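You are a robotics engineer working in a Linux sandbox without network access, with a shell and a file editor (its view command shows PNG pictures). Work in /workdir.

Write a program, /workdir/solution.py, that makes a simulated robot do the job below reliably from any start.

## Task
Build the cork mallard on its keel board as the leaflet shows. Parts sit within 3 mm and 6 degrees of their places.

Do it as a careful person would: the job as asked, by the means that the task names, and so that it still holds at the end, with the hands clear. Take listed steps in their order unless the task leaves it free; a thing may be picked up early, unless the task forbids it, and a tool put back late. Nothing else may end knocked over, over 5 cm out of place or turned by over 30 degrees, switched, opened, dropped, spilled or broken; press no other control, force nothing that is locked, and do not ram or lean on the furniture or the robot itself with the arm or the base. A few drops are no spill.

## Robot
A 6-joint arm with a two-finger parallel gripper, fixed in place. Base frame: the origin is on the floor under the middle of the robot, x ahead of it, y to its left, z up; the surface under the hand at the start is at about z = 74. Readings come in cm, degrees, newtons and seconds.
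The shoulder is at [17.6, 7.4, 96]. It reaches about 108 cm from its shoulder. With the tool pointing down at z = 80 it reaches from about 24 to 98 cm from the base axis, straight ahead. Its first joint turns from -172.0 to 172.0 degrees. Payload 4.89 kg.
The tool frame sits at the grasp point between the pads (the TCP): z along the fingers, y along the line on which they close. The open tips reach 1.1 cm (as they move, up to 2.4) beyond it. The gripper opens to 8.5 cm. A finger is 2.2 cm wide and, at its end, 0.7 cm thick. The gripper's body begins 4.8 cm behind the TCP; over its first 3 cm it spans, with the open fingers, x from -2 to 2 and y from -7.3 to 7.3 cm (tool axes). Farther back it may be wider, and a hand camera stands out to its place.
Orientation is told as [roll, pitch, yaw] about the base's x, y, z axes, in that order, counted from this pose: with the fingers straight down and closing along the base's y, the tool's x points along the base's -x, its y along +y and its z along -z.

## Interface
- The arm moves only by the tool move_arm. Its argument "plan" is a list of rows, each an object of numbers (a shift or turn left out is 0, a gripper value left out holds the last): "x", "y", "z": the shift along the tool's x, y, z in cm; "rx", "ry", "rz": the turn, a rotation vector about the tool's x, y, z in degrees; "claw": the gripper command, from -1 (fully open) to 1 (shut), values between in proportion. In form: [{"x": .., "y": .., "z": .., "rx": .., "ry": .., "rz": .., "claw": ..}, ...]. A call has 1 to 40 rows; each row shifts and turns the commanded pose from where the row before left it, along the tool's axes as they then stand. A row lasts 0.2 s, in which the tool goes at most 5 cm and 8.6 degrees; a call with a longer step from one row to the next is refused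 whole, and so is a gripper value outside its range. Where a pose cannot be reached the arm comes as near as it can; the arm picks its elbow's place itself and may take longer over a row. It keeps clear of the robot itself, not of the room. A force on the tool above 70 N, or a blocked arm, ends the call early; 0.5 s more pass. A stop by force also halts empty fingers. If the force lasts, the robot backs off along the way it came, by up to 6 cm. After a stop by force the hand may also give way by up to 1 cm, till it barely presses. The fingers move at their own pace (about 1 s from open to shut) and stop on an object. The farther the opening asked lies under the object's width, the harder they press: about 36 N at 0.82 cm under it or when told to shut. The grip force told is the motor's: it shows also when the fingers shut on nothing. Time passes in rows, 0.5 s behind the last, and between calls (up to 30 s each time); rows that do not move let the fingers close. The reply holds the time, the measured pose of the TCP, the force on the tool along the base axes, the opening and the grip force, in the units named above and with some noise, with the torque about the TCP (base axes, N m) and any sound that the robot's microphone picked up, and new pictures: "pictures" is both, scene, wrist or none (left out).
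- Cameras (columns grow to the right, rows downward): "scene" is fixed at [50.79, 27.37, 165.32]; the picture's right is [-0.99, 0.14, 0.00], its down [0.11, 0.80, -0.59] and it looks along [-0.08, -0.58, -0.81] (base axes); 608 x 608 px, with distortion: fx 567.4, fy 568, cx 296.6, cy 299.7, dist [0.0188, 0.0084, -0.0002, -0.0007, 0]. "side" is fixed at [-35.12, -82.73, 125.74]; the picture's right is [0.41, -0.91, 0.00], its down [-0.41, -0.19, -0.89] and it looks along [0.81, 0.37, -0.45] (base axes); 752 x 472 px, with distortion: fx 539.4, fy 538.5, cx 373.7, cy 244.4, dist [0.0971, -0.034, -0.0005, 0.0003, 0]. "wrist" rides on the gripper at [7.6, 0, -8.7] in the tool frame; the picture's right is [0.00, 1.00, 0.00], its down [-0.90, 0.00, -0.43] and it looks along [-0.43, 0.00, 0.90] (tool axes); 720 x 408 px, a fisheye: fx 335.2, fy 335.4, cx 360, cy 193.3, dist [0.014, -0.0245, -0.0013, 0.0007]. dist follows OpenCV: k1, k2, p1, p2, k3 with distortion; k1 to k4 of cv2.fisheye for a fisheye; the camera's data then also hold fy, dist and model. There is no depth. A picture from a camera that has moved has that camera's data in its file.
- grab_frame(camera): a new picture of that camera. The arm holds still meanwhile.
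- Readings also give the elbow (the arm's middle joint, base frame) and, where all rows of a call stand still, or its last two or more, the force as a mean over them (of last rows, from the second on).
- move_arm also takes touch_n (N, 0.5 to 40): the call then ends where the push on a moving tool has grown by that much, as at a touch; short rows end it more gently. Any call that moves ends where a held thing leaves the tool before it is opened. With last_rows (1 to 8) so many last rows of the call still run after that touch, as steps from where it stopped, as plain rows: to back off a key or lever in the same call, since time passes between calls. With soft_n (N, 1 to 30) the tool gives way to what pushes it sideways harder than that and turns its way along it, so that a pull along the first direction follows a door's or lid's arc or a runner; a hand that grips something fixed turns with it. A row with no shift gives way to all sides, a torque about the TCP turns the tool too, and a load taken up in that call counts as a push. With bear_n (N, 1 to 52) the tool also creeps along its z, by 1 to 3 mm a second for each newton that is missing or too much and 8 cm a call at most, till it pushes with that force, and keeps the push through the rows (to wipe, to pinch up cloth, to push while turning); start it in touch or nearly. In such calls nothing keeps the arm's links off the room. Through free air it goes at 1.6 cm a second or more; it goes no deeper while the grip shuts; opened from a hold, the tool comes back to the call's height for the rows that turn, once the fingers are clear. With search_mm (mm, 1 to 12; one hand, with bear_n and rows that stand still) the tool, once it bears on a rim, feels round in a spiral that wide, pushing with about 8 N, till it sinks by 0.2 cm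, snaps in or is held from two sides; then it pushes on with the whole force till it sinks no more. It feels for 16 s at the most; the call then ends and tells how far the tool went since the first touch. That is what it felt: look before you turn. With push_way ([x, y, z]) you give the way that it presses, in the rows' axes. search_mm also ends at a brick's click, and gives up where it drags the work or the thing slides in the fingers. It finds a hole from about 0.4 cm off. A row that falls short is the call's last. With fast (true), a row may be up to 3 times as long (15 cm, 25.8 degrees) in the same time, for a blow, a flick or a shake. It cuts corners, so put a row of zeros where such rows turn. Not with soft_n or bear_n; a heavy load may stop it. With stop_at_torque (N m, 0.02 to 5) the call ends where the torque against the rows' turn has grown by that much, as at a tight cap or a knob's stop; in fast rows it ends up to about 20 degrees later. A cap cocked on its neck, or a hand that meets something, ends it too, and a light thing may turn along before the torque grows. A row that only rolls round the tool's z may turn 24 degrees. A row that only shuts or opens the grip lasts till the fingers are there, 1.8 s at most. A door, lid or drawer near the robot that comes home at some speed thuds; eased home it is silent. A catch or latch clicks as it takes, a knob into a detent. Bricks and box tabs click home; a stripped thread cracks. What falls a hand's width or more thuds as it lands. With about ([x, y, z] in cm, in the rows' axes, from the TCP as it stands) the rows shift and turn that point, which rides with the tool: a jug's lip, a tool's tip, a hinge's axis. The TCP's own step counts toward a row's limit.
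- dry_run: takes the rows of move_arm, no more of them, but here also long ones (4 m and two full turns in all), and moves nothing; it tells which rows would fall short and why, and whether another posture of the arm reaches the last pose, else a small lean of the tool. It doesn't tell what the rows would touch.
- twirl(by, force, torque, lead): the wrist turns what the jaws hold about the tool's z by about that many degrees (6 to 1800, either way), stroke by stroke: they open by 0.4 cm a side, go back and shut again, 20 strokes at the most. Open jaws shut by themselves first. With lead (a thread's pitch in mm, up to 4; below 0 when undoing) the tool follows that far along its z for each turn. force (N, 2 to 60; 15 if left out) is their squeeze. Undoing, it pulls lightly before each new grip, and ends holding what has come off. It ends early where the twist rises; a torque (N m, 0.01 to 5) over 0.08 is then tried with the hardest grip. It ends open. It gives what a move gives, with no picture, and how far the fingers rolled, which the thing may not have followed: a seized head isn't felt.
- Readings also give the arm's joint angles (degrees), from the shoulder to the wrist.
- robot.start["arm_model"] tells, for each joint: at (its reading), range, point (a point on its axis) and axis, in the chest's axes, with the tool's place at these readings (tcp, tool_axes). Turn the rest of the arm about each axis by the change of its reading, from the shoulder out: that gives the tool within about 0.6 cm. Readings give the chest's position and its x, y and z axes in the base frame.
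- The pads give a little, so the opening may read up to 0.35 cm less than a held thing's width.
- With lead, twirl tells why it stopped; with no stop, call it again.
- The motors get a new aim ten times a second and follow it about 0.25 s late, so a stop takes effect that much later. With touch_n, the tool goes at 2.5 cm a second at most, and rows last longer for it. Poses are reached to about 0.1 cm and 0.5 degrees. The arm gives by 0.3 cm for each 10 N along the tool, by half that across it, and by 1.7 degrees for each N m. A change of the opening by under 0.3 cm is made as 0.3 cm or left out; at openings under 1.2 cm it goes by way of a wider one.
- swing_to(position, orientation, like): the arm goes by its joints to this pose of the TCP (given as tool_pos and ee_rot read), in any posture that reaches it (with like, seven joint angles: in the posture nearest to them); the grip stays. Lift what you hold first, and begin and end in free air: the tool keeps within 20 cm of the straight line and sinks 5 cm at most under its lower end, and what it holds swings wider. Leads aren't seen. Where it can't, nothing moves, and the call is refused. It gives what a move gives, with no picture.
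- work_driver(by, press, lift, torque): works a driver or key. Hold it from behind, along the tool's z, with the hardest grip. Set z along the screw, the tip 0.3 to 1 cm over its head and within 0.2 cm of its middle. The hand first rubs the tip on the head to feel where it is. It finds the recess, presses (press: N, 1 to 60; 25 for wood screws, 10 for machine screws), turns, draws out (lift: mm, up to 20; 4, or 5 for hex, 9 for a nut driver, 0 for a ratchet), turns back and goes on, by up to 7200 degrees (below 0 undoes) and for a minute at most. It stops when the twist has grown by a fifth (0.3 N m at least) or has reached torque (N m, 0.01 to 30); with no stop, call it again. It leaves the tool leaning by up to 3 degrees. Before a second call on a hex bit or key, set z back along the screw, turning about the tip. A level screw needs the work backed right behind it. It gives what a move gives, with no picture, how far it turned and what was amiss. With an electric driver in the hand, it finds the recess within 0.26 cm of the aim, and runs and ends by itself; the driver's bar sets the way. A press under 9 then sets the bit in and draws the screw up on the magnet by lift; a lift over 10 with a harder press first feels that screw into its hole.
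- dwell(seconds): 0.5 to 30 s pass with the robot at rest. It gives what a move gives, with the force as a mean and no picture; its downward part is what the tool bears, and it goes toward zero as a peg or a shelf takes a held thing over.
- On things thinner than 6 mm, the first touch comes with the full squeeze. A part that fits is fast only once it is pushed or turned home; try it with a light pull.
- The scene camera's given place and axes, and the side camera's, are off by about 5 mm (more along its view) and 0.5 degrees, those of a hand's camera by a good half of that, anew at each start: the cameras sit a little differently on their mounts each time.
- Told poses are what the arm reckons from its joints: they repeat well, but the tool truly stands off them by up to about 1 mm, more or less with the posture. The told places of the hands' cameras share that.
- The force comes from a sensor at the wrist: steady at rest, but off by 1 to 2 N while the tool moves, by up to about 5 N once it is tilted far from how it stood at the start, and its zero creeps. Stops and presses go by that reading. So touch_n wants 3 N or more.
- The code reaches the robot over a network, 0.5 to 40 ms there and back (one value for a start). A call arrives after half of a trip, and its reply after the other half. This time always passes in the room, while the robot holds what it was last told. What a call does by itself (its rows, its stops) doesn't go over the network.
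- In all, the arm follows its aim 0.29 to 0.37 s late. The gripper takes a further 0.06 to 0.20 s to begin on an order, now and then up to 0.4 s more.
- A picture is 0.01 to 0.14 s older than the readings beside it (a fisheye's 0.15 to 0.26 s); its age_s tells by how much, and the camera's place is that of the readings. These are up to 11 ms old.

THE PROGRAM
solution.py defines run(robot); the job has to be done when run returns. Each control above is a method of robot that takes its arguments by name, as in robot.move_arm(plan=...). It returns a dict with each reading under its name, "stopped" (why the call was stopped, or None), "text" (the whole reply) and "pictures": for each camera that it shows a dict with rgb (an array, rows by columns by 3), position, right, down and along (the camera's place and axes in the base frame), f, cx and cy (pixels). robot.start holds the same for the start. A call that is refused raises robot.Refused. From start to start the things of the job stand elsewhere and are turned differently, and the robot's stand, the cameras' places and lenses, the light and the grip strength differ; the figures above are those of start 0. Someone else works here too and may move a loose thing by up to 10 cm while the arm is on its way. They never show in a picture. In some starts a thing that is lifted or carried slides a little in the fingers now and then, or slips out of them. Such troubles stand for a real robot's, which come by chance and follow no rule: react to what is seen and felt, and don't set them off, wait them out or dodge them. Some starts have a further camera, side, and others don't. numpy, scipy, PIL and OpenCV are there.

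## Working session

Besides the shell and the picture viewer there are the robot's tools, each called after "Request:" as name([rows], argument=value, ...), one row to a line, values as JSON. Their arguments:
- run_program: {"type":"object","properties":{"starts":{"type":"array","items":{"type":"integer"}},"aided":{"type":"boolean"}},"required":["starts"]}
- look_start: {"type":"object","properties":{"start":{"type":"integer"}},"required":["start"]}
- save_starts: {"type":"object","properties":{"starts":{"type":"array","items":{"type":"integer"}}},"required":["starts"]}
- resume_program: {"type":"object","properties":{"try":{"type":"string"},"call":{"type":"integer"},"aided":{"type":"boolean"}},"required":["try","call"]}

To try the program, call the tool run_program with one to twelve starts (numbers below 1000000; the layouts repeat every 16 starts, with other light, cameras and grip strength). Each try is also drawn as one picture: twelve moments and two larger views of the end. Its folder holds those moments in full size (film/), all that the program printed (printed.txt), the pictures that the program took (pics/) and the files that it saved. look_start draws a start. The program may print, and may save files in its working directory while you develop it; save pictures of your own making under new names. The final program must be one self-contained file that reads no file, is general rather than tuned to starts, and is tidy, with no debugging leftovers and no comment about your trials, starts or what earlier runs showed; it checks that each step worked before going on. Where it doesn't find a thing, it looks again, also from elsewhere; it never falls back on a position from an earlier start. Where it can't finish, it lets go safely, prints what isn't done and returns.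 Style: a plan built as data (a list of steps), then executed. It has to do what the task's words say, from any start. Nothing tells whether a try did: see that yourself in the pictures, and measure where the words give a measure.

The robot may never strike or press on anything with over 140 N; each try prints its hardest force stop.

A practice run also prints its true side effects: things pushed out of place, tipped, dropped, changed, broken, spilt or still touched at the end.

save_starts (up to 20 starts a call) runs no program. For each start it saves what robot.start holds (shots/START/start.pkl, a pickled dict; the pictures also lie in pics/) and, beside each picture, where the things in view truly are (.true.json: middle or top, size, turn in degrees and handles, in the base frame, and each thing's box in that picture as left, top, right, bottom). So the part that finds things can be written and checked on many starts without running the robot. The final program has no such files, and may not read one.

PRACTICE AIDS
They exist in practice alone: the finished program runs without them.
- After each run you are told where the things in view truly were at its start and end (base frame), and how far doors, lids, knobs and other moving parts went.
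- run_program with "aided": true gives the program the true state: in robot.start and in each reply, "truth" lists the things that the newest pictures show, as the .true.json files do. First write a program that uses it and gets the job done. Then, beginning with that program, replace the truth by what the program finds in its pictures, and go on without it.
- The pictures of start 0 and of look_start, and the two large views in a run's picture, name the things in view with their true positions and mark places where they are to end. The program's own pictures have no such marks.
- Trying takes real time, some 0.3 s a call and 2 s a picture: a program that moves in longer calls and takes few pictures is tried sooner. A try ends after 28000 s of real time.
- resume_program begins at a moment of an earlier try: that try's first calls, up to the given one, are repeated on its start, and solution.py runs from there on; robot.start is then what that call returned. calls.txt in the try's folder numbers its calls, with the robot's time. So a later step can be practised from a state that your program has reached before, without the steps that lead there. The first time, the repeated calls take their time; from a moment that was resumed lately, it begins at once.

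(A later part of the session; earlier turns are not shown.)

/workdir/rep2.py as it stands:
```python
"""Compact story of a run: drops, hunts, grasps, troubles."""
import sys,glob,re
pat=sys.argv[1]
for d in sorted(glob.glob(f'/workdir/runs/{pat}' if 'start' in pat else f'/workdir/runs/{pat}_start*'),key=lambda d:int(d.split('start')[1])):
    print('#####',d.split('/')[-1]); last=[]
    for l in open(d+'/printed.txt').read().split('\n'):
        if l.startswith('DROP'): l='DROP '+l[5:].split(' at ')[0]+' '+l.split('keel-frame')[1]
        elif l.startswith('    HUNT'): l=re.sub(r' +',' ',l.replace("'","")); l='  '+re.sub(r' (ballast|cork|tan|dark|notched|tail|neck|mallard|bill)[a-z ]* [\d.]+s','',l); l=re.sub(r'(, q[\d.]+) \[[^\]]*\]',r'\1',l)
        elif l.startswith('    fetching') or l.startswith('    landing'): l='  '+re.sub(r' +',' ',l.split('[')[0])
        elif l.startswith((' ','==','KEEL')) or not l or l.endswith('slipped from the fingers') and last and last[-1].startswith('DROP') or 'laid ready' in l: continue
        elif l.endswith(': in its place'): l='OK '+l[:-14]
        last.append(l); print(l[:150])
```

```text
      m 11 t529 [44.13, -53.34, 90.47] [0.1, -0.2, 44.1] d[-0.22 -0.36  0.07] [0.1 0.2 0.3] F[-1.  -0.9  0.7] w2.09 {'touch_n': 4} stopped in row 9: the force on the tool changed by as much a 
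    measu s0.85/0.85 change [ 0.   -0.02 -0.04] [ 0.   0.8 -0.1] seat [-0.08 -0.01 -0.04] [-0.3 -2.3  0.4] o100
      m  2 t532 [44.13, -53.34, 90.47] [0.1, -0.2, 44.1] d[ 0.07 -0.08  0.07] [0.1 0.2 0.3] F[-0.57 -0.29  0.97] w3.07   
      m  5 t533 [44.13, -53.34, 96.41] [0.0, -0.2, 44.1] d[ 0.1  -0.06  0.02] [0.  0.1 0.3] F[ 0.  -0.4  0.4] w3.07   
      m  2 t535 [44.13, -53.34, 96.4] [0.0, -0.2, 44.1] d[ 0.1  -0.06  0.01] [0.  0.1 0.3] F[ 0.1  -0.45  0.39] w8.53   
    refine bill q0.72 colour0.73 mid[ 0.04 -0.01  0.  ] [ 0.04 -0.01  0.  ] [0.  0.  0.1] o101
    refine bill q0.76 colour0.72 mid[-0.02 -0.01 -0.18] [-0.02 -0.01 -0.18] [0.1 0.2 0.3] o102
bill: in its place
      m  4 t538 [44.09, -53.34, 106.07] [0.1, -0.2, 44.1] d[ 0.06 -0.06  0.08] [0.1 0.2 0.3] F[0.4 0.2 0.6] w8.53   
The mallard is built.
KEEL 53.24 -44.33 78.19 -135.14 clock 537.9 cpu 35

start 33: the program ran to its end; ended at 573 s after 299 calls; force stops 0; side effects: none; picture: runs/017_start33/film.png
truly, at the start (base frame, cm): ballast weight middle [81.6, -41.8, 74.7], turned 101.0 degrees; ballast weight middle [72.5, -44.8, 74.7], turned 148.0 degrees; tan cork ring middle [27.1, -61.5, 74.9], turned -135.0 degrees; dark cork ring middle [81.8, -27.4, 74.9], turned -137.0 degrees; notched cork ring middle [38.3, -78.0, 74.9], turned -148.0 degrees; tail board middle [44.2, -41.0, 75.5], turned 120.0 degrees; cork back middle [71.1, -13.3, 75.8], turned 17.0 degrees; neck collar middle [61.3, -28.1, 74.4], turned 136.0 degrees; mallard head middle [63.4, -61.9, 76.9], turned 66.0 degrees; bill middle [68.3, -55.2, 74.9], turned -78.0 degrees
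truly, at the end (base frame, cm): ballast weight middle [58.6, -46.0, 78.9], turned 86.0 degrees; ballast weight middle [55.1, -49.5, 78.9], turned 4.0 degrees; tan cork ring middle [56.5, -48.0, 79.1], turned -135.0 degrees; dark cork ring middle [56.7, -48.1, 80.8], turned -135.0 degrees; notched cork ring middle [56.6, -48.0, 82.5], turned -135.0 degrees; tail board middle [64.6, -40.1, 83.9], turned -135.0 degrees; cork back middle [56.6, -48.1, 85.2], turned -135.0 degrees; neck collar middle [51.1, -53.5, 84.7], turned 135.0 degrees; mallard head middle [50.7, -54.0, 88.1], turned -136.0 degrees; bill middle [47.7, -56.8, 88.6], turned -136.0 degrees; keel board middle [56.6, -48.0, 80.9], turned -135.0 degrees; leaflet middle [82.5, -68.1, 87.3], turned -138.0 degrees
[0.1 0.  0.1] F[ 0.25 -0.42 -0.01] w3.74   
      m  2 t542 [68.37, -55.49, 80.47] [0.0, -0.1, 102.6] d[ 0.08  0.08 -0.04] [0.1 0.  0.2] F[ 0.3 -0.3 -0.2] w3.74   
      m  9 t545 [68.38, -55.5, 76.54] [0.0, -0.1, 102.6] d[0.09 0.07 0.03] [0.1 0.  0.2] F[ 0.4 -0.7  0. ] w3.74 {'touch_n': 6}  
      m  2 t546 [68.38, -55.5, 76.54] [0.0, -0.1, 102.6] d[0.09 0.07 0.03] [0.1 0.  0.2] F[ 0.07 -0.46  0.19] w2.07   
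    gauge s0.79/0.82 change [-0.02 -0.04  0.  ] [-0.  -0.  -0.1] bias [ 0.   -0.    0.03] [-0.   0.7  0. ] o97
      m 20 t553 [45.51, -58.97, 90.37] [-0.1, -0.2, 44.1] d[ 0.1   0.03 -0.02] [-0.  -0.1  0.2] F[ 0.2 -0.9  0.3] w2.07   
    measu s0.77/0.77 change [ 0.01 -0.02 -0.04] [-0.   0.2  0. ] seat [2.71 0.08 0.03] [ 0.1 -0.1  0.2] o98
      m  4 t555 [46.06, -58.46, 90.37] [-0.1, -0.2, 44.1] d[ 0.14  0.05 -0.02] [-0.  -0.1  0.2] F[ 0.4 -0.3 -0.1] w2.07 {'touch_n': 6}  
      m  2 t556 [45.95, -58.43, 90.37] [-0.1, -0.2, 43.6] d[ 0.09  0.02 -0.  ] [-0.1 -0.1 -0.1] F[ 0.3 -0.7  0. ] w2.07 {'touch_n': 6}  
      m  9 t559 [46.75, -57.69, 90.37] [-0.1, -0.2, 43.6] d[ 0.12  0.02 -0.  ] [-0.1 -0.1 -0.1] F[ 0.5 -0.2 -0.2] w2.07 {'touch_n': 5}  
    measu s0.87/0.87 change [ 0.03 -0.01  0.06] [ 0.   0.7 -0. ] seat [ 0.97  0.03 -0.07] [ 0.1 -0.8 -0.3] o99
      m  4 t562 [47.16, -57.26, 90.37] [-0.1, -0.2, 43.6] d[ 0.09  0.03 -0.  ] [-0.1 -0.1 -0.1] F[ 0.2 -0.6 -0.1] w2.07 {'touch_n': 6}  
      m 10 t564 [47.58, -56.9, 90.43] [-0.2, 0.2, 43.6] d[-0.11 -0.21  0.06] [-0.5  0.1 -0.1] F[-0.3 -2.  -0.3] w2.07 {'touch_n': 4} stopped in row 10: the force on the tool changed by as much  
    measu s0.85/0.85 change [-0.01  0.03 -0.03] [-0.   0.9  0.2] seat [-0.15  0.   -0.01] [ 0.2 -2.2 -0.5] o100
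      m  2 t567 [47.57, -56.9, 90.43] [-0.2, 0.2, 43.6] d[ 0.04 -0.05  0.06] [-0.5  0.1 -0.1] F[ 0.43 -0.62 -0.21] w3.07   
      m  4 t568 [47.56, -56.88, 96.43] [-0.2, 0.2, 43.6] d[ 0.04 -0.01  0.06] [-0.5  0.1 -0.1] F[ 0.2 -0.7 -0.2] w3.07   
      m  2 t570 [47.56, -56.88, 96.43] [-0.2, 0.2, 43.6] d[ 0.04 -0.01  0.06] [-0.5  0.1 -0.1] F[ 0.38 -0.72 -0.08] w8.47   
    refine bill q0.71 colour0.73 mid[ 0.   -0.01  0.  ] [ 0.   -0.01  0.  ] [ 0.   0.  -0.1] o101
    refine bill q0.77 colour0.74 mid[-0.03 -0.01 -0.08] [-0.03 -0.01 -0.07] [-0.1  0.1 -0.1] o102
bill: in its place
      m  4 t573 [47.61, -56.84, 105.97] [-0.2, 0.2, 43.6] d[0.09 0.03 0.05] [-0.5  0.1 -0.1] F[ 0.3 -0.6 -0.5] w8.47   
The mallard is built.
KEEL 56.66 -47.91 78.12 -135.04 clock 573.0 cpu 29

start 34: the program ran to its end; ended at 519 s after 265 calls; force stops 0; side effects: none; picture: runs/017_start34/film.png
truly, at the start (base frame, cm): ballast weight middle [43.7, -63.4, 74.7], turned -137.0 degrees; ballast weight middle [39.5, -56.5, 74.7], turned 44.0 degrees; tan cork ring middle [21.2, -64.6, 74.9], turned -132.0 degrees; dark cork ring middle [86.0, -34.6, 74.9], turned 122.0 degrees; notched cork ring middle [30.7, -77.7, 74.9], turned -133.0 degrees; tail board middle [44.0, -42.4, 75.5], turned -19.0 degrees; cork back middle [68.7, -18.2, 75.8], turned -128.0 degrees; neck collar middle [65.7, -56.3, 74.4], turned 130.0 degrees; mallard head middle [51.2, -68.2, 76.9], turned 171.0 degrees; bill middle [74.8, -48.5, 74.9], turned 97.0 degrees; keel board middle [56.6, -48.1, 80.9], turned -135.0 degrees
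truly, at the end (base frame, cm): ballast weight middle [55.1, -49.6, 78.9], turned 91.0 degrees; ballast weight middle [58.6, -46.1, 78.9], turned 44.0 degrees; tan cork ring middle [56.5, -48.0, 79.1], turned -135.0 degrees; dark cork ring middle [56.6, -48.1, 80.8], turned -135.0 degrees; notched cork ring middle [56.6, -48.0, 82.5], turned -135.0 degrees; tail board middle [64.6, -40.0, 83.9], turned -135.0 degrees; cork back middle [56.6, -48.1, 85.2], turned -135.0 degrees; neck collar middle [51.1, -53.5, 84.7], turned 46.0 degrees; mallard head middle [50.7, -54.0, 88.1], turned -135.0 degrees; bill middle [47.8, -56.8, 88.6], turned -135.0 degrees; keel board middle [56.6, -48.0, 80.9], turned -135.0 degrees; leaflet middle [75.1, -74.4, 87.3], turned -133.0 degrees
0.1 -0. ] F[-0.38 -0.05 -0.06] w3.67   
      m  2 t488 [74.8, -48.16, 80.54] [-0.1, -0.1, -83.0] d[-0.03 -0.02 -0.04] [-0.1  0.1 -0.1] F[-0.1  0.1  0.3] w3.67   
      m  9 t490 [74.79, -48.16, 76.49] [-0.1, -0.1, -83.0] d[-0.04 -0.02 -0.09] [-0.1  0.1 -0.1] F[0.1 0.1 0. ] w3.67 {'touch_n': 6}  
      m  2 t492 [74.79, -48.16, 76.5] [-0.1, -0.1, -83.0] d[-0.04 -0.02 -0.08] [-0.1  0.1 -0.1] F[-0.01  0.01  0.17] w2.06   
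    gauge s0.77/0.78 change [-0.05  0.01  0.  ] [-0.  -0.  -0.1] bias [0.   0.   0.02] [-0.   0.5  0. ] o90
      m 28 t500 [45.51, -59.14, 90.27] [-0.2, -0.1, 44.4] d[-0.01 -0.08 -0.08] [-0.1 -0.1 -0.2] F[ 0.1  0.1 -0.1] w2.06   
    measu s0.76/0.76 change [-0.   -0.01 -0.05] [-0.1  0.1  0.1] seat [ 2.86  0.07 -0.03] [ 0.  -0.1 -0.3] o91
      m  4 t502 [46.12, -58.48, 90.24] [-0.2, -0.1, 44.4] d[-0.01 -0.02 -0.11] [-0.1 -0.1 -0.2] F[-0.1 -0.2 -0.4] w2.06 {'touch_n': 6}  
      m  2 t504 [46.13, -58.49, 90.34] [-0.2, -0.1, 44.9] d[ 0.02 -0.04 -0.07] [-0.2 -0.   0. ] F[-0.2 -0.2 -0.3] w2.06 {'touch_n': 6}  
      m  8 t506 [46.86, -57.79, 90.32] [-0.2, -0.1, 44.9] d[ 0.03 -0.05 -0.09] [-0.2 -0.   0. ] F[-0.4 -0.3 -0.1] w2.06 {'touch_n': 5}  
    measu s0.87/0.87 change [ 0.02 -0.01  0.03] [-0.   0.4 -0. ] seat [ 0.98  0.05 -0.03] [ 0.  -0.5  0.2] o92
      m  4 t508 [47.28, -57.3, 90.32] [-0.2, -0.1, 44.9] d[ 0.01 -0.   -0.09] [-0.2 -0.   0. ] F[-0.2 -0.3 -0.4] w2.06 {'touch_n': 6}  
      m 10 t511 [47.61, -56.99, 90.39] [-0.2, 0.0, 44.9] d[-0.25 -0.28 -0.02] [-0.3  0.1  0. ] F[-0.9 -1.  -0.3] w2.06 {'touch_n': 4} stopped in row 9: the force on the tool changed by as much a 
    measu s0.85/0.85 change [ 0. -0. -0.] [ 0.   0.5 -0. ] seat [-0.11  0.01  0.02] [ 0.  -1.   0.3] o93
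      m  2 t513 [47.6, -56.99, 90.29] [-0.2, -0.1, 44.9] d[ 0.   -0.01 -0.12] [-0.2 -0.   0. ] F[-0.45 -0.28 -0.24] w3.08   
      m  4 t515 [47.61, -56.97, 96.31] [-0.2, -0.1, 44.9] d[ 0.04  0.02 -0.1 ] [-0.2 -0.   0. ] F[-0.2  0.  -0.8] w3.08   
      m  2 t516 [47.61, -56.97, 96.3] [-0.1, -0.1, 44.9] d[ 0.04  0.02 -0.11] [-0.1  0.1  0. ] F[-0.23  0.08 -0.86] w8.5   
    refine bill q0.72 colour0.75 mid[0.03 0.05 0.  ] [0.03 0.05 0.  ] [ 0.   0.  -0.1] o94
    refine bill q0.77 colour0.75 mid[-0.02  0.05 -0.16] [-0.02  0.05 -0.16] [-0.1  0.2 -0.1] o95
bill: in its place
      m  4 t519 [47.63, -57.01, 105.89] [-0.1, -0.1, 44.9] d[ 0.06 -0.02 -0.1 ] [-0.1  0.1  0. ] F[-0.1  0.  -0.6] w8.5   
The mallard is built.
KEEL 56.74 -47.87 78.19 -135.22 clock 519.2 cpu 31

start 35: the program ran to its end; ended at 582 s after 319 calls; force stops 0; side effects: none; picture: runs/017_start35/film.png
truly, at the start (base frame, cm): ballast weight middle [43.7, -47.0, 74.7], turned -104.0 degrees; ballast weight middle [68.7, -51.8, 74.7], turned 109.0 degrees; tan cork ring middle [25.9, -59.8, 74.9], turned -126.0 degrees; dark cork ring middle [84.6, -24.8, 74.9], turned -127.0 degrees; notched cork ring middle [38.3, -68.7, 74.9], turned -136.0 degrees; tail board middle [46.3, -31.5, 75.5], turned 38.0 degrees; cork back middle [74.8, -12.2, 75.8], turned -137.0 degrees; neck collar middle [75.2, -46.5, 74.4], turned 107.0 degrees; mallard head middle [55.7, -67.9, 76.9], turned -7.0 degrees; bill middle [89.7, -37.7, 74.9], turned -9.0 degrees; keel board middle [60.1, -44.5, 80.9], turned -135.0 degrees
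truly, at the end (base frame, cm): ballast weight middle [62.2, -42.5, 78.9], turned -99.0 degrees; ballast weight middle [58.7, -46.0, 78.9], turned -27.0 degrees; tan cork ring middle [60.1, -44.5, 79.1], turned -135.0 degrees; dark cork ring middle [60.2, -44.5, 80.8], turned -136.0 degrees; notched cork ring middle [60.2, -44.5, 82.5], turned -135.0 degrees; tail board middle [68.2, -36.5, 83.9], turned -136.0 degrees; cork back middle [60.1, -44.5, 85.2], turned -135.0 degrees; neck collar middle [54.6, -49.9, 84.7], turned -45.0 degrees; mallard head middle [54.2, -50.4, 88.1], turned -135.0 degrees; bill middle [51.2, -53.2, 88.6], turned -135.0 degrees; keel board middle [60.1, -44.5, 80.9], turned -135.0 degrees; leaflet middle [89.7, -59.8, 87.3], turned -134.0 degrees
2 -0.1 ] [-0.2  0.3  0.2] F[-0.85  0.33  0.92] w3.76   
      m  2 t548 [89.06, -37.48, 80.49] [0.2, 7.7, 170.6] d[-0.14  0.11 -0.12] [-0.1  0.3  0.1] F[-0.3 -0.6  0.8] w3.76   
      m  9 t550 [89.62, -37.65, 76.52] [0.3, 7.7, 170.6] d[-0.13  0.04 -0.13] [-0.2  0.3  0.1] F[-0.7 -0.5  0.6] w3.76 {'touch_n': 6}  
      m  2 t552 [89.62, -37.65, 76.54] [0.2, 7.7, 170.6] d[-0.13  0.04 -0.11] [-0.1  0.3  0.1] F[-0.88 -0.15  0.73] w2.08   
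    gauge s0.77/0.81 change [-0.02 -0.01 -0.  ] [-0. -0.  0.] bias [0.01 0.   0.06] [ 0.   0.4 -0.1] o100
      m 43 t564 [49.23, -55.31, 90.43] [0.0, 8.2, 44.5] d[ 0.05 -0.11  0.04] [-0.5  0.2  0.2] F[ 0.   1.2 -0.5] w2.08   
    measu s0.78/0.78 change [0.03 0.   0.07] [-0.1 -0.9  0. ] seat [ 2.89  0.11 -0.  ] [0.1 0.4 0.2] o101
      m  4 t566 [49.86, -54.67, 90.45] [0.0, 8.2, 44.5] d[ 0.04 -0.09  0.06] [-0.5  0.2  0.2] F[-0.7  0.2 -0.6] w2.08 {'touch_n': 6}  
      m  2 t567 [49.83, -54.59, 90.46] [0.0, 8.2, 44.5] d[ 0.07 -0.09  0.07] [-0.3 -0.1  0.4] F[-0.3 -0.1 -1. ] w2.08 {'touch_n': 6}  
      m  8 t569 [50.52, -53.9, 90.43] [0.0, 8.2, 44.5] d[ 0.03 -0.1   0.04] [-0.3 -0.1  0.4] F[ 0.5  0.2 -1. ] w2.08 {'touch_n': 5}  
    measu s0.74/0.74 change [-0.   -0.02  0.04] [-0.1  0.6  0. ] seat [ 0.99  0.02 -0.07] [ 0.  -0.2  0.1] o102
      m  4 t572 [50.95, -53.44, 90.39] [0.0, 8.2, 44.5] d[ 0.01 -0.08 -0.  ] [-0.3 -0.1  0.4] F[ 0.4 -0.3 -0.1] w2.08 {'touch_n': 6}  
      m 10 t574 [51.36, -53.1, 90.46] [0.3, 8.5, 44.5] d[-0.2  -0.34  0.07] [-0.3  0.3  0.3] F[-0.6 -1.1 -0.4] w2.08 {'touch_n': 4} stopped in row 9: the force on the tool changed by as much a 
    measu s0.84/0.84 change [-0.02  0.02 -0.01] [-0.1  0.7  0.1] seat [-0.17  0.01 -0.06] [-0.3 -1.2 -0. ] o103
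      m  2 t577 [51.36, -53.09, 90.36] [0.3, 8.5, 44.5] d[ 0.07 -0.07 -0.03] [-0.3  0.3  0.3] F[ 0.63  0.13 -0.39] w3.04   
      m  4 t578 [51.99, -52.48, 96.36] [0.3, 8.5, 44.5] d[ 0.08 -0.02  0.03] [-0.3  0.3  0.3] F[ 0.1  0.5 -1. ] w3.04   
      m  2 t580 [51.99, -52.48, 96.36] [0.3, 8.5, 44.5] d[ 0.08 -0.02  0.03] [-0.3  0.3  0.3] F[ 0.25  0.67 -1.04] w8.52   
    refine bill q0.75 colour0.80 mid[ 0.01 -0.    0.  ] [ 0.01 -0.01  0.  ] [0.  0.  0.6] o104
    refine bill q0.81 colour0.81 mid[ 0.   -0.   -0.14] [-0.02 -0.02 -0.11] [-0.1  1.3  0.6] o105
bill: in its place
      m  4 t582 [52.07, -52.45, 106.01] [0.3, 8.4, 44.5] d[0.16 0.01 0.02] [-0.2  0.2  0.3] F[ 0.4  0.8 -0.2] w8.52   
The mallard is built.
KEEL 60.2 -44.4 78.19 -135.42 clock 582.4 cpu 31

start 36: the program ran to its end; ended at 512 s after 265 calls; force stops 0; side effects: none; picture: runs/017_start36/film.png
truly, at the start (base frame, cm): ballast weight middle [48.7, -36.9, 74.7], turned 160.0 degrees; ballast weight middle [48.4, -49.4, 74.7], turned 169.0 degrees; tan cork ring middle [20.0, -69.9, 74.9], turned -133.0 degrees; dark cork ring middle [72.6, -37.8, 74.9], turned -136.0 degrees; notched cork ring middle [32.3, -86.6, 74.9], turned 50.0 degrees; tail board middle [41.7, -56.1, 75.5], turned -129.0 degrees; cork back middle [62.3, -22.6, 75.8], turned 64.0 degrees; neck collar middle [70.0, -61.4, 74.4], turned -126.0 degrees; mallard head middle [51.3, -74.9, 76.9], turned 80.0 degrees; bill middle [64.8, -67.9, 74.9], turned -116.0 degrees
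truly, at the end (base frame, cm): ballast weight middle [55.1, -56.6, 78.9], turned 163.0 degrees; ballast weight middle [51.5, -60.2, 78.9], turned -70.0 degrees; tan cork ring middle [53.0, -58.6, 79.1], turned -135.0 degrees; dark cork ring middle [53.0, -58.7, 80.8], turned -135.0 degrees; notched cork ring middle [53.1, -58.6, 82.5], turned -135.0 degrees; tail board middle [61.1, -50.6, 83.9], turned -135.0 degrees; cork back middle [53.1, -58.6, 85.2], turned -135.0 degrees; neck collar middle [47.5, -64.1, 84.7], turned -135.0 degrees; mallard head middle [47.1, -64.6, 88.1], turned -135.0 degrees; bill middle [44.2, -67.4, 88.6], turned -134.0 degrees; keel board middle [53.1, -58.6, 80.9], turned -135.0 degrees; leaflet middle [64.9, -89.1, 87.3], turned -133.0 degrees
-0.01] [-0.1  0.   0. ] F[0.2 0.  0.7] w3.69   
      m  9 t483 [64.43, -68.19, 76.5] [0.0, 0.1, 63.5] d[-0.07  0.06  0.02] [-0.1  0.   0. ] F[ 0.3  0.2 -0.1] w3.69 {'touch_n': 6}  
      m  2 t485 [64.43, -68.19, 76.51] [0.0, 0.1, 63.5] d[-0.07  0.06  0.03] [-0.1  0.   0. ] F[0.11 0.21 0.16] w2.07   
    gauge s0.73/0.76 change [-0.02  0.12 -0.  ] [-0.   0.   1.2] bias [-0.01  0.    0.03] [0.  0.9 0. ] o86
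      m 20 t491 [41.82, -69.6, 90.35] [0.0, -0.2, 45.7] d[-0.03  0.06 -0.01] [ 0.2 -0.2 -0.2] F[-0.7  0.   0.2] w2.07   
    measu s0.67/0.67 change [ 0.03  0.01 -0.04] [ 0.   0.3 -0.1] seat [ 2.79 -0.08  0.02] [ 0.  -0.  -0.1] o87
      m  4 t494 [42.35, -69.06, 90.37] [0.0, -0.2, 45.7] d[-0.07  0.04  0.01] [ 0.2 -0.2 -0.2] F[ 0.  -0.4 -0.6] w2.07 {'touch_n': 6}  
      m  2 t495 [42.42, -69.12, 90.38] [0.0, -0.2, 45.7] d[-0.06  0.05  0.07] [ 0.2 -0.2 -0.3] F[ 0.5 -0.1 -0.7] w2.07 {'touch_n': 6}  
      m  2 t496 [42.43, -69.1, 90.26] [0.0, -0.2, 45.7] d[-0.04  0.07  0.02] [ 0.2 -0.2 -0.4] F[0.2 0.4 0. ] w2.07 {'touch_n': 6}  
      m  9 t498 [43.19, -68.4, 90.25] [0.0, -0.2, 45.7] d[-0.04  0.02  0.01] [ 0.2 -0.2 -0.4] F[-0.3  0.3 -0.3] w2.07 {'touch_n': 5}  
    measu s0.88/0.88 change [ 0.   -0.01 -0.01] [-0.   1.  -0.1] seat [ 1.01  0.04 -0.09] [-0. -1. -0.] o88
      m  4 t501 [43.6, -67.99, 90.25] [0.0, -0.2, 45.7] d[-0.09 -0.02  0.01] [ 0.2 -0.2 -0.4] F[-0.1 -0.1  0. ] w2.07 {'touch_n': 6}  
      m 11 t503 [43.92, -67.63, 90.32] [0.0, 0.0, 46.2] d[-0.41 -0.3   0.08] [ 0.  -0.1  0.1] F[-1.2 -0.7 -0.4] w2.07 {'touch_n': 4} stopped in row 9: the force on the tool changed by as much a 
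    measu s0.83/0.83 change [ 0.02 -0.03  0.05] [-0.   0.7 -0.1] seat [-0.02  0.01 -0.1 ] [ 0.1 -2.   0.6] o89
      m  2 t506 [43.91, -67.63, 90.32] [-0.1, 0.0, 46.2] d[-0.06  0.05  0.08] [-0.  -0.1  0.1] F[-0.33  0.3  -0.44] w3.08   
      m  5 t507 [43.93, -67.62, 96.28] [-0.1, 0.0, 46.2] d[-0.05  0.06  0.04] [-0.  -0.1  0.1] F[ 0.3  0.3 -0.3] w3.08   
      m  2 t509 [43.93, -67.62, 96.28] [0.0, 0.0, 46.2] d[-0.05  0.06  0.04] [ 0.  -0.1  0.1] F[ 0.29  0.4  -0.24] w8.51   
    refine bill q0.73 colour0.75 mid[0.04 0.03 0.  ] [0.04 0.03 0.  ] [0.  0.  0.1] o90
    refine bill q0.77 colour0.75 mid[-0.01  0.03 -0.19] [-0.02  0.03 -0.19] [-0.   0.3  0. ] o91
bill: in its place
      m  4 t512 [43.87, -67.6, 105.98] [0.0, 0.0, 46.2] d[-0.11  0.08  0.09] [ 0.  -0.1  0.1] F[-0.4  0.6  0.3] w8.51   
The mallard is built.
KEEL 53.09 -58.53 78.09 -135.45 clock 511.8 cpu 32

start 37: the program ran to its end; ended at 599 s after 328 calls; force stops 0; side effects: none; picture: runs/017_start37/film.png
truly, at the start (base frame, cm): ballast weight middle [67.0, -61.4, 74.7], turned 57.0 degrees; ballast weight middle [48.4, -32.8, 74.7], turned -177.0 degrees; tan cork ring middle [24.7, -61.3, 74.9], turned -134.0 degrees; dark cork ring middle [83.3, -27.8, 74.9], turned -127.0 degrees; notched cork ring middle [40.9, -72.3, 74.9], turned -144.0 degrees; tail board middle [40.1, -45.6, 75.5], turned 152.0 degrees; cork back middle [71.9, -16.6, 75.8], turned -141.0 degrees; neck collar middle [47.4, -42.6, 74.4], turned 126.0 degrees; mallard head middle [57.4, -85.4, 76.9], turned -2.0 degrees; bill middle [70.2, -48.5, 74.9], turned 68.0 degrees
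truly, at the end (base frame, cm): ballast weight middle [58.5, -46.1, 78.9], turned 105.0 degrees; ballast weight middle [55.0, -49.5, 78.9], turned 9.0 degrees; tan cork ring middle [56.6, -48.1, 79.1], turned -135.0 degrees; dark cork ring middle [56.6, -48.0, 80.8], turned -135.0 degrees; notched cork ring middle [56.5, -48.1, 82.5], turned -135.0 degrees; tail board middle [64.6, -40.0, 83.9], turned -135.0 degrees; cork back middle [56.5, -48.0, 85.2], turned -135.0 degrees; neck collar middle [51.1, -53.6, 84.7], turned 46.0 degrees; mallard head middle [50.7, -54.1, 88.1], turned -134.0 degrees; bill middle [47.7, -56.9, 88.6], turned -134.0 degrees; keel board middle [56.6, -48.0, 80.9], turned -135.0 degrees; leaflet middle [80.9, -70.2, 87.3], turned -130.0 degrees
0.1 -0.1] F[-0.4 -0.5  0.5] w3.67   
      m  9 t568 [76.02, -43.72, 76.46] [-0.1, 0.0, -90.5] d[-0.01 -0.03 -0.08] [ 0.   0.1 -0.1] F[ 0.4 -0.5  0.5] w3.67 {'touch_n': 6}  
      m  2 t570 [76.02, -43.72, 76.47] [-0.1, 0.0, -90.5] d[-0.01 -0.03 -0.07] [ 0.   0.1 -0.1] F[ 0.11 -0.45  0.84] w2.07   
    gauge s0.78/0.78 change [-0.05  0.03 -0.  ] [0. 0. 0.] bias [0.01 0.   0.02] [0.  0.2 0. ] o102
      m 29 t578 [45.51, -59.17, 90.41] [-0.1, 0.4, 45.1] d[-0.08 -0.02  0.09] [-0.3  0.3 -0.2] F[ 0.  -0.5  0.9] w2.07   
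    measu s0.75/0.75 change [ 0.12 -0.01  0.16] [-0.  -1.3  0.1] seat [ 2.98 -0.02 -0.03] [ 0.   0.9 -0.3] o103
      m  5 t581 [46.24, -58.4, 90.38] [-0.1, 0.4, 45.1] d[-0.05  0.04  0.06] [-0.3  0.3 -0.2] F[ 0.  -1.1  0.4] w2.07 {'touch_n': 6}  
      m  2 t582 [46.38, -58.49, 90.48] [-0.2, 1.1, 45.6] d[ 0.03 -0.03  0.06] [-0.2  0.1 -0. ] F[-0.3 -0.4  0.2] w2.07 {'touch_n': 6}  
      m  2 t583 [46.27, -58.4, 90.48] [-0.2, 1.1, 45.6] d[ 0.   -0.01  0.06] [-0.2 -0.1  0.1] F[-0.2 -0.5  0.2] w2.07 {'touch_n': 6}  
      m  8 t585 [46.94, -57.67, 90.45] [-0.2, 1.1, 45.6] d[-0.03  0.01  0.03] [-0.2 -0.1  0.1] F[-0.2 -1.2  0.2] w2.07 {'touch_n': 5}  
    measu s0.84/0.84 change [ 0.03 -0.01 -0.07] [-0.   0.1  0. ] seat [ 0.99 -0.07  0.03] [0.1 0.1 0.2] o104
      m  4 t588 [47.38, -57.2, 90.43] [-0.2, 1.1, 45.6] d[-0.03  0.03  0.01] [-0.2 -0.1  0.1] F[-0.5 -0.4  0.2] w2.07 {'touch_n': 6}  
      m 10 t590 [47.78, -56.85, 90.49] [-0.2, 1.1, 45.6] d[-0.22 -0.22  0.07] [-0.2 -0.1  0.1] F[-0.4 -0.8  0.2] w2.07 {'touch_n': 4} stopped in row 10: the force on the tool changed by as much  
    measu s0.80/0.80 change [ 0.01  0.   -0.02] [-0.   0.4  0. ] seat [-0.16 -0.04  0.09] [ 0.1 -0.3  0.1] o105
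      m  2 t592 [47.77, -56.86, 90.49] [-0.2, 1.1, 45.6] d[-0.01 -0.01  0.07] [-0.2 -0.1  0.1] F[-0.38 -0.77  0.26] w3.08   
      m  5 t594 [47.87, -56.73, 96.51] [-0.2, 1.1, 45.6] d[0.01 0.04 0.09] [-0.2 -0.1  0.1] F[-0.5 -0.6  0.1] w3.08   
      m  2 t596 [47.87, -56.73, 96.5] [-0.1, 1.1, 45.6] d[0.01 0.04 0.08] [-0.1 -0.   0.1] F[-0.21 -0.69  0.07] w8.48   
    refine bill q0.70 colour0.77 mid[ 0.09 -0.02  0.  ] [ 0.09 -0.01  0.  ] [ 0.  0. -0.] o106
    refine bill q0.80 colour0.77 mid[ 0.04 -0.02 -0.25] [ 0.03 -0.02 -0.23] [-0.2  0.5 -0. ] o107
bill: in its place
      m  4 t598 [47.86, -56.7, 106.02] [-0.2, 1.1, 45.6] d[-0.    0.07  0.07] [-0.2 -0.1  0.1] F[-0.1 -0.5  0. ] w8.48   
The mallard is built.
KEEL 56.72 -47.87 78.15 -134.97 clock 598.5 cpu 37

start 38: the program ran to its end; ended at 658 s after 300 calls; force stops 0; side effects: none; picture: runs/017_start38/film.png
truly, at the start (base frame, cm): ballast weight middle [69.3, -15.8, 74.7], turned 137.0 degrees; ballast weight middle [75.1, -60.7, 74.7], turned 177.0 degrees; tan cork ring middle [37.9, -58.6, 74.9], turned 39.0 degrees; dark cork ring middle [96.6, -25.0, 74.9], turned -153.0 degrees; notched cork ring middle [51.3, -81.4, 74.9], turned 1.0 degrees; tail board middle [54.4, -31.4, 75.5], turned -131.0 degrees; cork back middle [85.5, -5.7, 75.8], turned -126.0 degrees; neck collar middle [71.7, -24.7, 74.4], turned -145.0 degrees; mallard head middle [61.7, -65.0, 76.9], turned 117.0 degrees; bill middle [78.0, -47.6, 74.9], turned -119.0 degrees; keel board middle [67.2, -44.5, 80.9], turned -135.0 degrees
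truly, at the end (base frame, cm): ballast weight middle [65.7, -46.1, 78.9], turned -44.0 degrees; ballast weight middle [69.2, -42.5, 78.9], turned -157.0 degrees; tan cork ring middle [67.2, -44.5, 79.1], turned -135.0 degrees; dark cork ring middle [67.2, -44.5, 80.8], turned -135.0 degrees; notched cork ring middle [67.3, -44.5, 82.5], turned -135.0 degrees; tail board middle [75.3, -36.6, 83.9], turned -135.0 degrees; cork back middle [67.2, -44.6, 85.2], turned -135.0 degrees; neck collar middle [61.6, -50.0, 84.7], turned -135.0 degrees; mallard head middle [61.3, -50.5, 88.1], turned -135.0 degrees; bill middle [58.3, -53.2, 88.6], turned -135.0 degrees; keel board middle [67.2, -44.5, 80.9], turned -135.0 degrees; leaflet middle [90.4, -67.0, 87.3], turned -131.0 degrees
0.4] F[-0.2  0.  -0.7] w3.68   
      m  9 t627 [88.24, -37.77, 76.52] [0.4, 0.0, -150.2] d[-0.02  0.03 -0.04] [-0.3 -0.2 -0.3] F[-0.4  0.5 -0.5] w3.68 {'touch_n': 6}  
      m  2 t628 [88.25, -37.78, 76.55] [0.0, 0.3, -149.7] d[-0.01  0.02 -0.01] [ 0.2 -0.3  0.2] F[-0.38  0.51 -0.39] w2.08   
    gauge s0.85/0.88 change [-0.04 -0.04 -0.  ] [ 0.   0.  -0.2] bias [ 0.   -0.    0.03] [-0.   0.7 -0. ] o104
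      m 36 t638 [55.96, -55.49, 90.45] [0.1, 0.3, 44.3] d[-0.09 -0.    0.05] [ 0.1  0.1 -0.1] F[-0.1  1.  -0.3] w2.08   
    measu s0.76/0.76 change [-0.01 -0.03 -0.05] [-0.   0.3 -0.1] seat [ 2.85 -0.03  0.1 ] [-0.1 -0.3 -0. ] o105
      m  4 t641 [56.65, -54.98, 90.45] [0.1, 0.3, 44.3] d[-0.01 -0.08  0.05] [ 0.1  0.1 -0.1] F[-0.3  0.1 -1.2] w2.08 {'touch_n': 6}  
      m  2 t642 [56.5, -54.88, 90.35] [-0.3, 0.0, 44.3] d[-0.09 -0.04  0.05] [-0.1 -0.2 -0.1] F[ 0.1  0.4 -1. ] w2.08 {'touch_n': 6}  
      m  2 t643 [56.61, -54.87, 90.31] [0.4, 0.0, 44.3] d[-0.06  0.01  0.01] [ 0.2  0.1 -0.1] F[ 0.1  0.5 -0.7] w2.08 {'touch_n': 6}  
      m  8 t645 [57.31, -54.21, 90.32] [0.4, -0.1, 44.3] d[-0.07 -0.02  0.02] [ 0.3  0.  -0.1] F[-0.6  0.  -1.2] w2.08 {'touch_n': 5}  
    measu s0.88/0.88 change [0.03 0.05 0.05] [0.  0.4 0. ] seat [ 1.01 -0.07 -0.09] [-0.4 -0.3 -0. ] o106
      m  4 t648 [57.79, -53.81, 90.31] [0.4, -0.1, 44.3] d[-0.06 -0.08  0.01] [ 0.3  0.  -0.1] F[ 0.   0.  -0.7] w2.08 {'touch_n': 6}  
      m 10 t650 [58.16, -53.45, 90.38] [0.4, 0.0, 44.3] d[-0.32 -0.34  0.08] [ 0.2  0.1 -0.1] F[-1.3 -1.1 -0.9] w2.08 {'touch_n': 4} stopped in row 8: the force on the tool changed by as much a 
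    measu s0.84/0.84 change [-0.   -0.02 -0.01] [ 0.   0.8 -0.1] seat [-0.12  0.   -0.03] [-0.4 -1.2  0.1] o107
      m  2 t652 [58.16, -53.42, 90.32] [0.4, 0.0, 44.3] d[0.01 0.02 0.02] [ 0.2  0.1 -0.1] F[ 0.04 -0.09 -0.2 ] w3.07   
      m  4 t654 [58.16, -53.43, 96.32] [0.4, 0.0, 44.3] d[-0.01  0.02  0.02] [ 0.2  0.1 -0.1] F[-0.4  0.  -0.8] w3.07   
      m  2 t656 [58.16, -53.43, 96.32] [0.4, 0.0, 44.3] d[-0.01  0.02  0.02] [ 0.2  0.1 -0.1] F[-0.06  0.05 -0.79] w8.48   
    refine bill q0.75 colour0.73 mid[0.05 0.02 0.  ] [0.05 0.03 0.  ] [ 0.   0.  -0.3] o108
    refine bill q0.79 colour0.75 mid[-0.01  0.02 -0.12] [-0.01  0.03 -0.12] [-0.   0.4 -0.4] o109
bill: in its place
      m  4 t658 [58.16, -53.42, 105.99] [0.4, 0.0, 44.3] d[-0.01  0.03  0.02] [ 0.2  0.1 -0.1] F[-0.1  0.3 -0.5] w8.48   
The mallard is built.
KEEL 67.37 -44.37 78.17 -135.28 clock 658.4 cpu 76
```

```bash
cd /workdir && python rep2.py 017 | grep -v "^OK" ; grep -h "^KEEL" runs/017_start*/printed.txt; grep -c . runs/017_start11/calls.txt; ls runs/017_start11 | grep -v "^o[0-9]"
```

```text
##### 017_start11
   fetching_grasp 1.5s cost6.53 lean18 
   fetching_grasp 1.6s cost6.53 lean18 
bill: the fingers didn't close on it
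   HUNT1 low-0.1 [q0.82 [ 69.27 -40.49 74.76] yaw-128 tilt0, q0.65 yaw-127 tilt163] o84
   fetching_grasp 1.4s cost6.89 lean18 
   fetching_grasp 1.6s cost6.53 lean18 
bill: the fingers didn't close on it
   HUNT2 low-0.1 [q0.81 [ 68.53 -41.15 74.8 ] yaw-129 tilt1, q0.66 yaw-129 tilt163] o91
   fetching_grasp 2.8s cost6.92 lean19 
   fetching_grasp 2.8s cost6.53 lean18 
bill: the fingers didn't close on it
   HUNT3 low-0.0 [q0.80 [ 67.62 -41.32 74.86] yaw-127 tilt3, q0.63 yaw-126 tilt161] o98
   fetching_grasp 3.6s cost8.05 lean24 
   fetching_grasp 3.4s cost8.50 lean27 
bill: the fingers didn't close on it
   HUNT4 low-0.2 [q0.85 [ 65.53 -41.29 74.74] yaw-133 tilt4, q0.68 yaw-133 tilt164] o105
   HUNT5 low-0.1 [q0.85 [ 65.51 -41.28 74.8 ] yaw-133 tilt2, q0.67 yaw-133 tilt164] o108
   fetching_grasp 3.0s cost9.31 lean29 
   landing 0.7s cost2.22 lean27 
bill: it isn't seen in its place
   HUNT6 low13.4 [q0.93 [ 47.83 -49.71 88.47] yaw-135 tilt4, q0.88 yaw-135 tilt154] o122
The mallard is built.
##### 017_start12
The mallard is built.
##### 017_start13
The mallard is built.
##### 017_start14
notched cork ring: it slipped from the fingers
   HUNT1 low-0.2 [q0.84 [ 27.26 -85.91 74.65] yaw-133 tilt1, q0.55 yaw-133 tilt172] o42
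notched cork ring: it slipped from the fingers
   HUNT2 low-0.1 [q0.84 [ 27.12 -85.25 74.66] yaw-138 tilt0, q0.52 yaw-138 tilt173] o50
notched cork ring: it slipped from the fingers
   HUNT3 low-0.2 [q0.83 [ 26.76 -84.69 74.66] yaw-140 tilt0, q0.64 yaw-140 tilt177] o58
   HUNT4 low-0.4 [q0.80 [ 30.47 -53.44 75.19] yaw-156 tilt7, q0.59 yaw-156 tilt173] o72
   HUNT5 low-0.0 [q0.90 [ 30.52 -53.51 75.39] yaw-156 tilt1, q0.72 yaw-156 tilt180] o75
neck collar: it doesn't go onto its pin
   landing 0.4s cost0.61 lean1 
bill: it isn't seen in its place
   HUNT6 low13.3 [q0.90 [ 40.84 -64.03 88.33] yaw-136 tilt6, q0.84 yaw-136 tilt154] o141
   HUNT7 low13.5 [q0.94 [ 40.85 -63.97 88.43] yaw-136 tilt4, q0.87 yaw-135 tilt157] o144
The mallard is built.
##### 017_start15
The mallard is built.
##### 017_start32
ballast weight: the fingers didn't close on it
   HUNT1 low-0.0 [q0.94 [ 28.15 -42.38 74.65] yaw104 tilt1, q0.94 yaw-124 tilt1] o15
dark cork ring: it slipped from the fingers
   HUNT2 low-0.1 [q0.92 [ 79.84 -25.92 74.78] yaw-134 tilt0, q0.80 yaw-134 tilt180] o40
The mallard is built.
##### 017_start33
notched cork ring: it slipped from the fingers
   HUNT1 low-0.2 [q0.81 [ 38.4 -78.04 74.73] yaw-148 tilt1, q0.48 yaw-148 tilt172] o42
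The mallard is built.
##### 017_start34
ballast weight: the fingers didn't close on it
   HUNT1 low-0.1 [q0.92 [ 36.05 -63.29 74.64] yaw115 tilt1, q0.92 yaw-65 tilt1] o7
The mallard is built.
##### 017_start35
neck collar: it has slid too far in the fingers
   landing 0.4s cost1.23 lean0 
   HUNT1 low-0.1 [q0.84 [ 42.93 -58.99 74.43] yaw-164 tilt2, q0.84 yaw-73 tilt2] o79
The mallard is built.
##### 017_start36
   fetching_grasp 2.7s cost4.37 lean8 
   fetching_grasp 2.7s cost4.37 lean8 
   landing 0.3s cost0.86 lean8 
The mallard is built.
##### 017_start37
ballast weight: the fingers didn't close on it
   HUNT1 low-0.0 [q0.91 [ 71.33 -55.92 74.66] yaw120 tilt1, q0.90 yaw-47 tilt1] o15
   fetching_grasp 1.1s cost6.67 lean45 
   landing 0.4s cost3.24 lean45 
   fetching_grasp 0.8s cost4.24 lean9 
   fetching_grasp 0.8s cost4.24 lean9 
   landing 0.7s cost0.82 lean9 
The mallard is built.
##### 017_start38
ballast weight: the fingers didn't close on it
   HUNT1 low0.0 [q0.92 [ 69.79 -67.02 74.68] yaw142 tilt0, q0.92 yaw15 tilt1] o15
   fetching_grasp 4.3s None 
   HUNT2 low-0.0 [q0.90 [ 78.03 -47.59 74.86] yaw-120 tilt2, q0.60 yaw-119 tilt158] o87
   fetching_grasp 1.4s cost3.96 lean7 
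bill: the fingers didn't close on it
   HUNT3 low-0.0 [q0.82 [ 77.68 -48.22 74.82] yaw-119 tilt0, q0.65 yaw-118 tilt163] o92
   fetching_grasp 4.5s None 
   HUNT4 low0.0 [q0.89 [ 77.68 -48.24 74.87] yaw-118 tilt2, q0.60 yaw-119 tilt166] o95
   fetching_grasp 4.6s None 
   fetching_grasp 4.8s None 
bill: there is no room to take it
   fetching_grasp 4.7s None 
   HUNT5 low-0.0 [q0.89 [ 77.66 -48.23 74.84] yaw-119 tilt3, q0.63 yaw-119 tilt161] o98
   fetching_grasp 2.2s cost3.85 lean6 
   landing 1.0s cost1.13 lean9 
The mallard is built.
KEEL 56.75 -40.81 78.18 -134.79 clock 667.9 cpu 74
KEEL 60.27 -44.47 78.23 -135.1 clock 479.1 cpu 24
KEEL 56.73 -47.91 78.22 -134.59 clock 520.3 cpu 26
KEEL 49.73 -54.97 78.09 -135.27 clock 775.3 cpu 56
KEEL 53.25 -44.33 78.24 -135.03 clock 496.7 cpu 25
KEEL 53.24 -44.33 78.19 -135.14 clock 537.9 cpu 35
KEEL 56.66 -47.91 78.12 -135.04 clock 573.0 cpu 29
KEEL 56.74 -47.87 78.19 -135.22 clock 519.2 cpu 31
KEEL 60.2 -44.4 78.19 -135.42 clock 582.4 cpu 31
KEEL 53.09 -58.53 78.09 -135.45 clock 511.8 cpu 32
KEEL 56.72 -47.87 78.15 -134.97 clock 598.5 cpu 37
KEEL 67.37 -44.37 78.17 -135.28 clock 658.4 cpu 76
328
calls.txt
film
film.png
free01.pkl
free02.pkl
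free03.pkl
free04.pkl
free05.pkl
free06.pkl
pics
printed.txt
solution.py
```

```bash
cd /workdir && awk '/^== bill/{f=1} f' runs/017_start11/printed.txt | cut -c1-210 | head -60
```

```text
== bill cpu 23
    fitting_grasp 1.0s None 
    fetching_grasp 1.5s cost6.53 lean18 [ 70.89 -40.96  76.36] grip [1.2  0.53 2.5 ] [-14.1  14.1  89.2]
      m 19 t422 [72.11, -42.24, 82.06] [0.1, 17.9, -49.5] d[ 0.02  0.13 -0.01] [-0.  -0.1  0.2] F[ 0.7  0.6 -1.1] w8.53   
    search bill views=1 0.1s ['q0.79 [ 70.54 -40.64  74.83] yaw-140 tilt0'] [80]
    refine bill q0.79 colour0.80 mid[-22.61   9.4  -13.85] [-22.61   9.49 -13.85] [ 0.   0.  -4.3] o81
    fitting_grasp 1.0s None 
    fetching_grasp 1.6s cost6.53 lean18 [ 70.89 -41.04  76.36] grip [1.2  0.53 2.5 ] [-14.1  14.1  89.2]
      m  2 t428 [72.1, -42.24, 82.06] [0.1, 17.9, -49.6] d[ 0.01  0.12 -0.01] [-0.  -0.1  0.1] F[ 0.73  0.31 -1.  ] w7.05   
      m  2 t429 [71.7, -41.86, 80.13] [0.1, 17.9, -49.6] d[ 0.01  0.13 -0.04] [-0.  -0.1  0.3] F[ 0.7  0.  -1.2] w7.05   
      m  9 t431 [70.89, -40.94, 76.4] [0.1, 17.9, -49.6] d[-0.    0.1   0.04] [-0.  -0.1  0.3] F[ 0.2  0.  -1.2] w7.05 {'touch_n': 6}  
      m  2 t433 [71.43, -40.91, 77.62] [-0.2, 17.3, -49.6] d[0.54 0.13 1.26] [-0.7 -0.3  0.4] F[ 5.51  3.21 12.58] w3.48   
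      m  2 t436 [71.45, -40.96, 77.64] [-0.4, 17.4, -49.6] d[0.56 0.08 1.28] [-0.7 -0.1  0.5] F[ 1.01 -0.06  0.01] w7.07   
      m  5 t438 [72.03, -42.39, 82.08] [0.0, 17.7, -49.5] d[-0.05  0.07  0.01] [-0.2 -0.2  0.5] F[ 0.5  0.5 -1.2] w7.07   
bill: the fingers didn't close on it
== bill cpu 29
      m  5 t440 [70.55, -40.6, 92.99] [0.3, 0.0, -59.7] d[0.01 0.04 0.01] [ 0.2 -0.3  0.3] F[ 0.6 -0.1 -0.4] w7.07   
      m  2 t441 [70.55, -40.6, 92.98] [0.3, 0.0, -59.7] d[ 0.01  0.04 -0.  ] [ 0.2 -0.3  0.3] F[ 0.66 -0.18 -0.36] w8.48   
      m 12 t445 [70.55, -40.58, 93.0] [0.1, -0.2, 30.2] d[0.01 0.06 0.02] [ 0.2 -0.1  0.2] F[ 1.1 -0.8 -0.1] w8.48   
      m 12 t450 [70.55, -40.56, 93.0] [-0.3, 0.0, 120.5] d[0.01 0.08 0.02] [ 0.2 -0.3  0.5] F[ 0.5 -0.6 -0.4] w8.48   
    refine bill q0.00 colour0.00 mid[0. 0. 0.] [0. 0. 0.] [ 0.  0. -0.] o82
    refine bill q0.00 colour0.00 mid[0. 0. 0.] [0. 0. 0.] [ 0.  0. -0.] o83
    HUNT1 bill 1.6s low-0.1 ['q0.82 [ 69.27 -40.49  74.76] yaw-128 tilt0', 'q0.65 [ 69.35 -40.43  74.22] yaw-127 tilt163'] o84
    fitting_grasp 0.9s None 
    fetching_grasp 1.4s cost6.89 lean18 [ 69.7  -40.81  76.36] grip [1.2  0.53 2.57] [-14.1  14.1  89.2]
      m 23 t460 [71.18, -41.9, 82.04] [-0.1, 18.2, -37.3] d[-0.    0.04 -0.03] [-0.   0.1  0.3] F[ 1.   0.6 -1.2] w8.48   
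    search bill views=1 0.1s ['q0.77 [ 69.27 -40.48  74.83] yaw-128 tilt0'] [87]
    refine bill q0.77 colour0.80 mid[-21.82   8.4  -13.85] [-21.81   8.24 -13.85] [0.  0.  7.9] o88
    fitting_grasp 1.2s None 
    fetching_grasp 1.6s cost6.53 lean18 [ 69.7  -40.8   76.36] grip [1.2  0.53 2.5 ] [-14.1  14.1  89.2]
      m  2 t465 [71.18, -41.9, 82.05] [-0.1, 18.2, -37.2] d[-0.    0.04 -0.02] [-0.   0.1  0.4] F[ 1.18  0.43 -1.24] w7.07   
      m  2 t466 [70.68, -41.47, 80.15] [-0.1, 18.2, -37.2] d[-0.    0.08 -0.02] [0.  0.2 0.5] F[ 1.6 -0.3 -1.1] w7.07   
      m 10 t469 [69.75, -40.74, 76.41] [-0.1, 18.2, -37.2] d[0.05 0.06 0.05] [0.  0.2 0.5] F[ 0.8 -0.3 -0.9] w7.07 {'touch_n': 6}  
      m  2 t471 [69.97, -40.92, 77.65] [-0.4, 17.2, -37.6] d[ 0.27 -0.12  1.29] [-0.8 -0.4  0.2] F[ 4.92  3.62 12.68] w2.08   
      m  2 t474 [70.17, -40.92, 78.03] [-0.6, 16.9, -37.5] d[ 0.47 -0.12  1.67] [-1.1 -0.5  0.4] F[ 1.15  0.2  -0.21] w6.99   
      m  5 t476 [71.17, -41.9, 82.14] [0.0, 17.8, -37.4] d[-0.    0.03  0.07] [-0.1 -0.2  0.3] F[ 0.6  0.3 -1.7] w6.99   
bill: the fingers didn't close on it
== bill cpu 36
      m  5 t478 [69.33, -40.43, 93.0] [0.1, 0.0, -29.9] d[0.06 0.05 0.02] [ 0.1 -0.   0.1] F[ 0.4 -0.1 -0.9] w6.99   
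      m  2 t479 [69.33, -40.43, 93.01] [0.1, 0.0, -29.9] d[0.06 0.05 0.03] [ 0.1 -0.   0.1] F[ 0.75 -0.21 -0.95] w8.48   
      m 12 t483 [69.34, -40.42, 93.03] [0.0, -0.1, -119.8] d[0.07 0.06 0.05] [-0.1  0.   0.2] F[ 0.6 -0.5 -0.2] w8.48   
      m 12 t488 [69.24, -40.4, 93.01] [-0.1, -0.1, 150.1] d[-0.03  0.08  0.03] [0.1 0.  0.1] F[ 0.6 -0.2 -0.6] w8.48   
    refine bill q0.00 colour0.00 mid[0. 0. 0.] [0. 0. 0.] [ 0.  0. -0.] o89
    refine bill q0.00 colour0.00 mid[0. 0. 0.] [0. 0. 0.] [ 0.  0. -0.] o90
    HUNT2 bill 1.5s low-0.1 ['q0.81 [ 68.53 -41.15  74.8 ] yaw-129 tilt1', 'q0.66 [ 68.59 -41.06  74.29] yaw-129 tilt163'] o91
    fitting_grasp 1.1s None 
    fetching_grasp 2.8s cost6.92 lean19 [ 68.97 -41.47  76.39] grip [1.2  0.53 2.57] [-14.1  14.1  89.2]
      m 25 t500 [70.51, -42.6, 82.09] [-0.4, 18.8, -38.9] d[0.03 0.06 0.02] [0.1 0.1 0.3] F[ 0.8 -0.1 -0.8] w8.48   
    search bill views=1 0.1s ['q0.78 [ 68.56 -41.16  74.83] yaw-129 tilt0'] [94]
    refine bill q0.78 colour0.80 mid[-20.83   8.39 -13.85] [-20.82   8.26 -13.85] [0.  0.  6.4] o95
    fitting_grasp 1.1s None 
    fetching_grasp 2.8s cost6.53 lean18 [ 68.98 -41.49  76.36] grip [1.2  0.53 2.5 ] [-14.1  14.1  89.2]
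      m  2 t506 [70.51, -42.6, 82.11] [-0.4, 18.8, -39.0] d[0.03 0.06 0.04] [0.1 0.1 0.2] F[ 1.02  0.1  -0.93] w7.07   
      m  2 t508 [69.96, -42.26, 80.23] [0.1, 18.1, -39.3] d[0.03 0.01 0.06] [ 0.1  0.  -0. ] F[ 1.2  0.1 -1.1] w7.07   
      m  9 t510 [69.01, -41.47, 76.35] [0.1, 18.1, -39.3] d[ 0.03  0.02 -0.01] [ 0.1  0.  -0. ] F[ 1.3  0.1 -0.5] w7.07 {'touch_n': 6}  
      m  2 t512 [69.55, -41.25, 77.63] [-0.4, 17.0, -38.9] d[0.57 0.24 1.27] [-0.9 -0.5  0.5] F[ 5.62  4.19 11.93] w3.4   
      m  2 t515 [69.63, -41.34, 77.7] [-0.5, 17.0, -39.0] d[0.65 0.15 1.34] [-1.  -0.5  0.4] F[1.77 0.01 0.18] w7.05   
      m  5 t517 [70.43, -42.55, 82.11] [0.1, 18.0, -38.9] d[0.02 0.11 0.04] [ 0.1 -0.1  0.4] F[ 1.  -0.3 -0.5] w7.05   
bill: the fingers didn't close on it
== bill cpu 47
```

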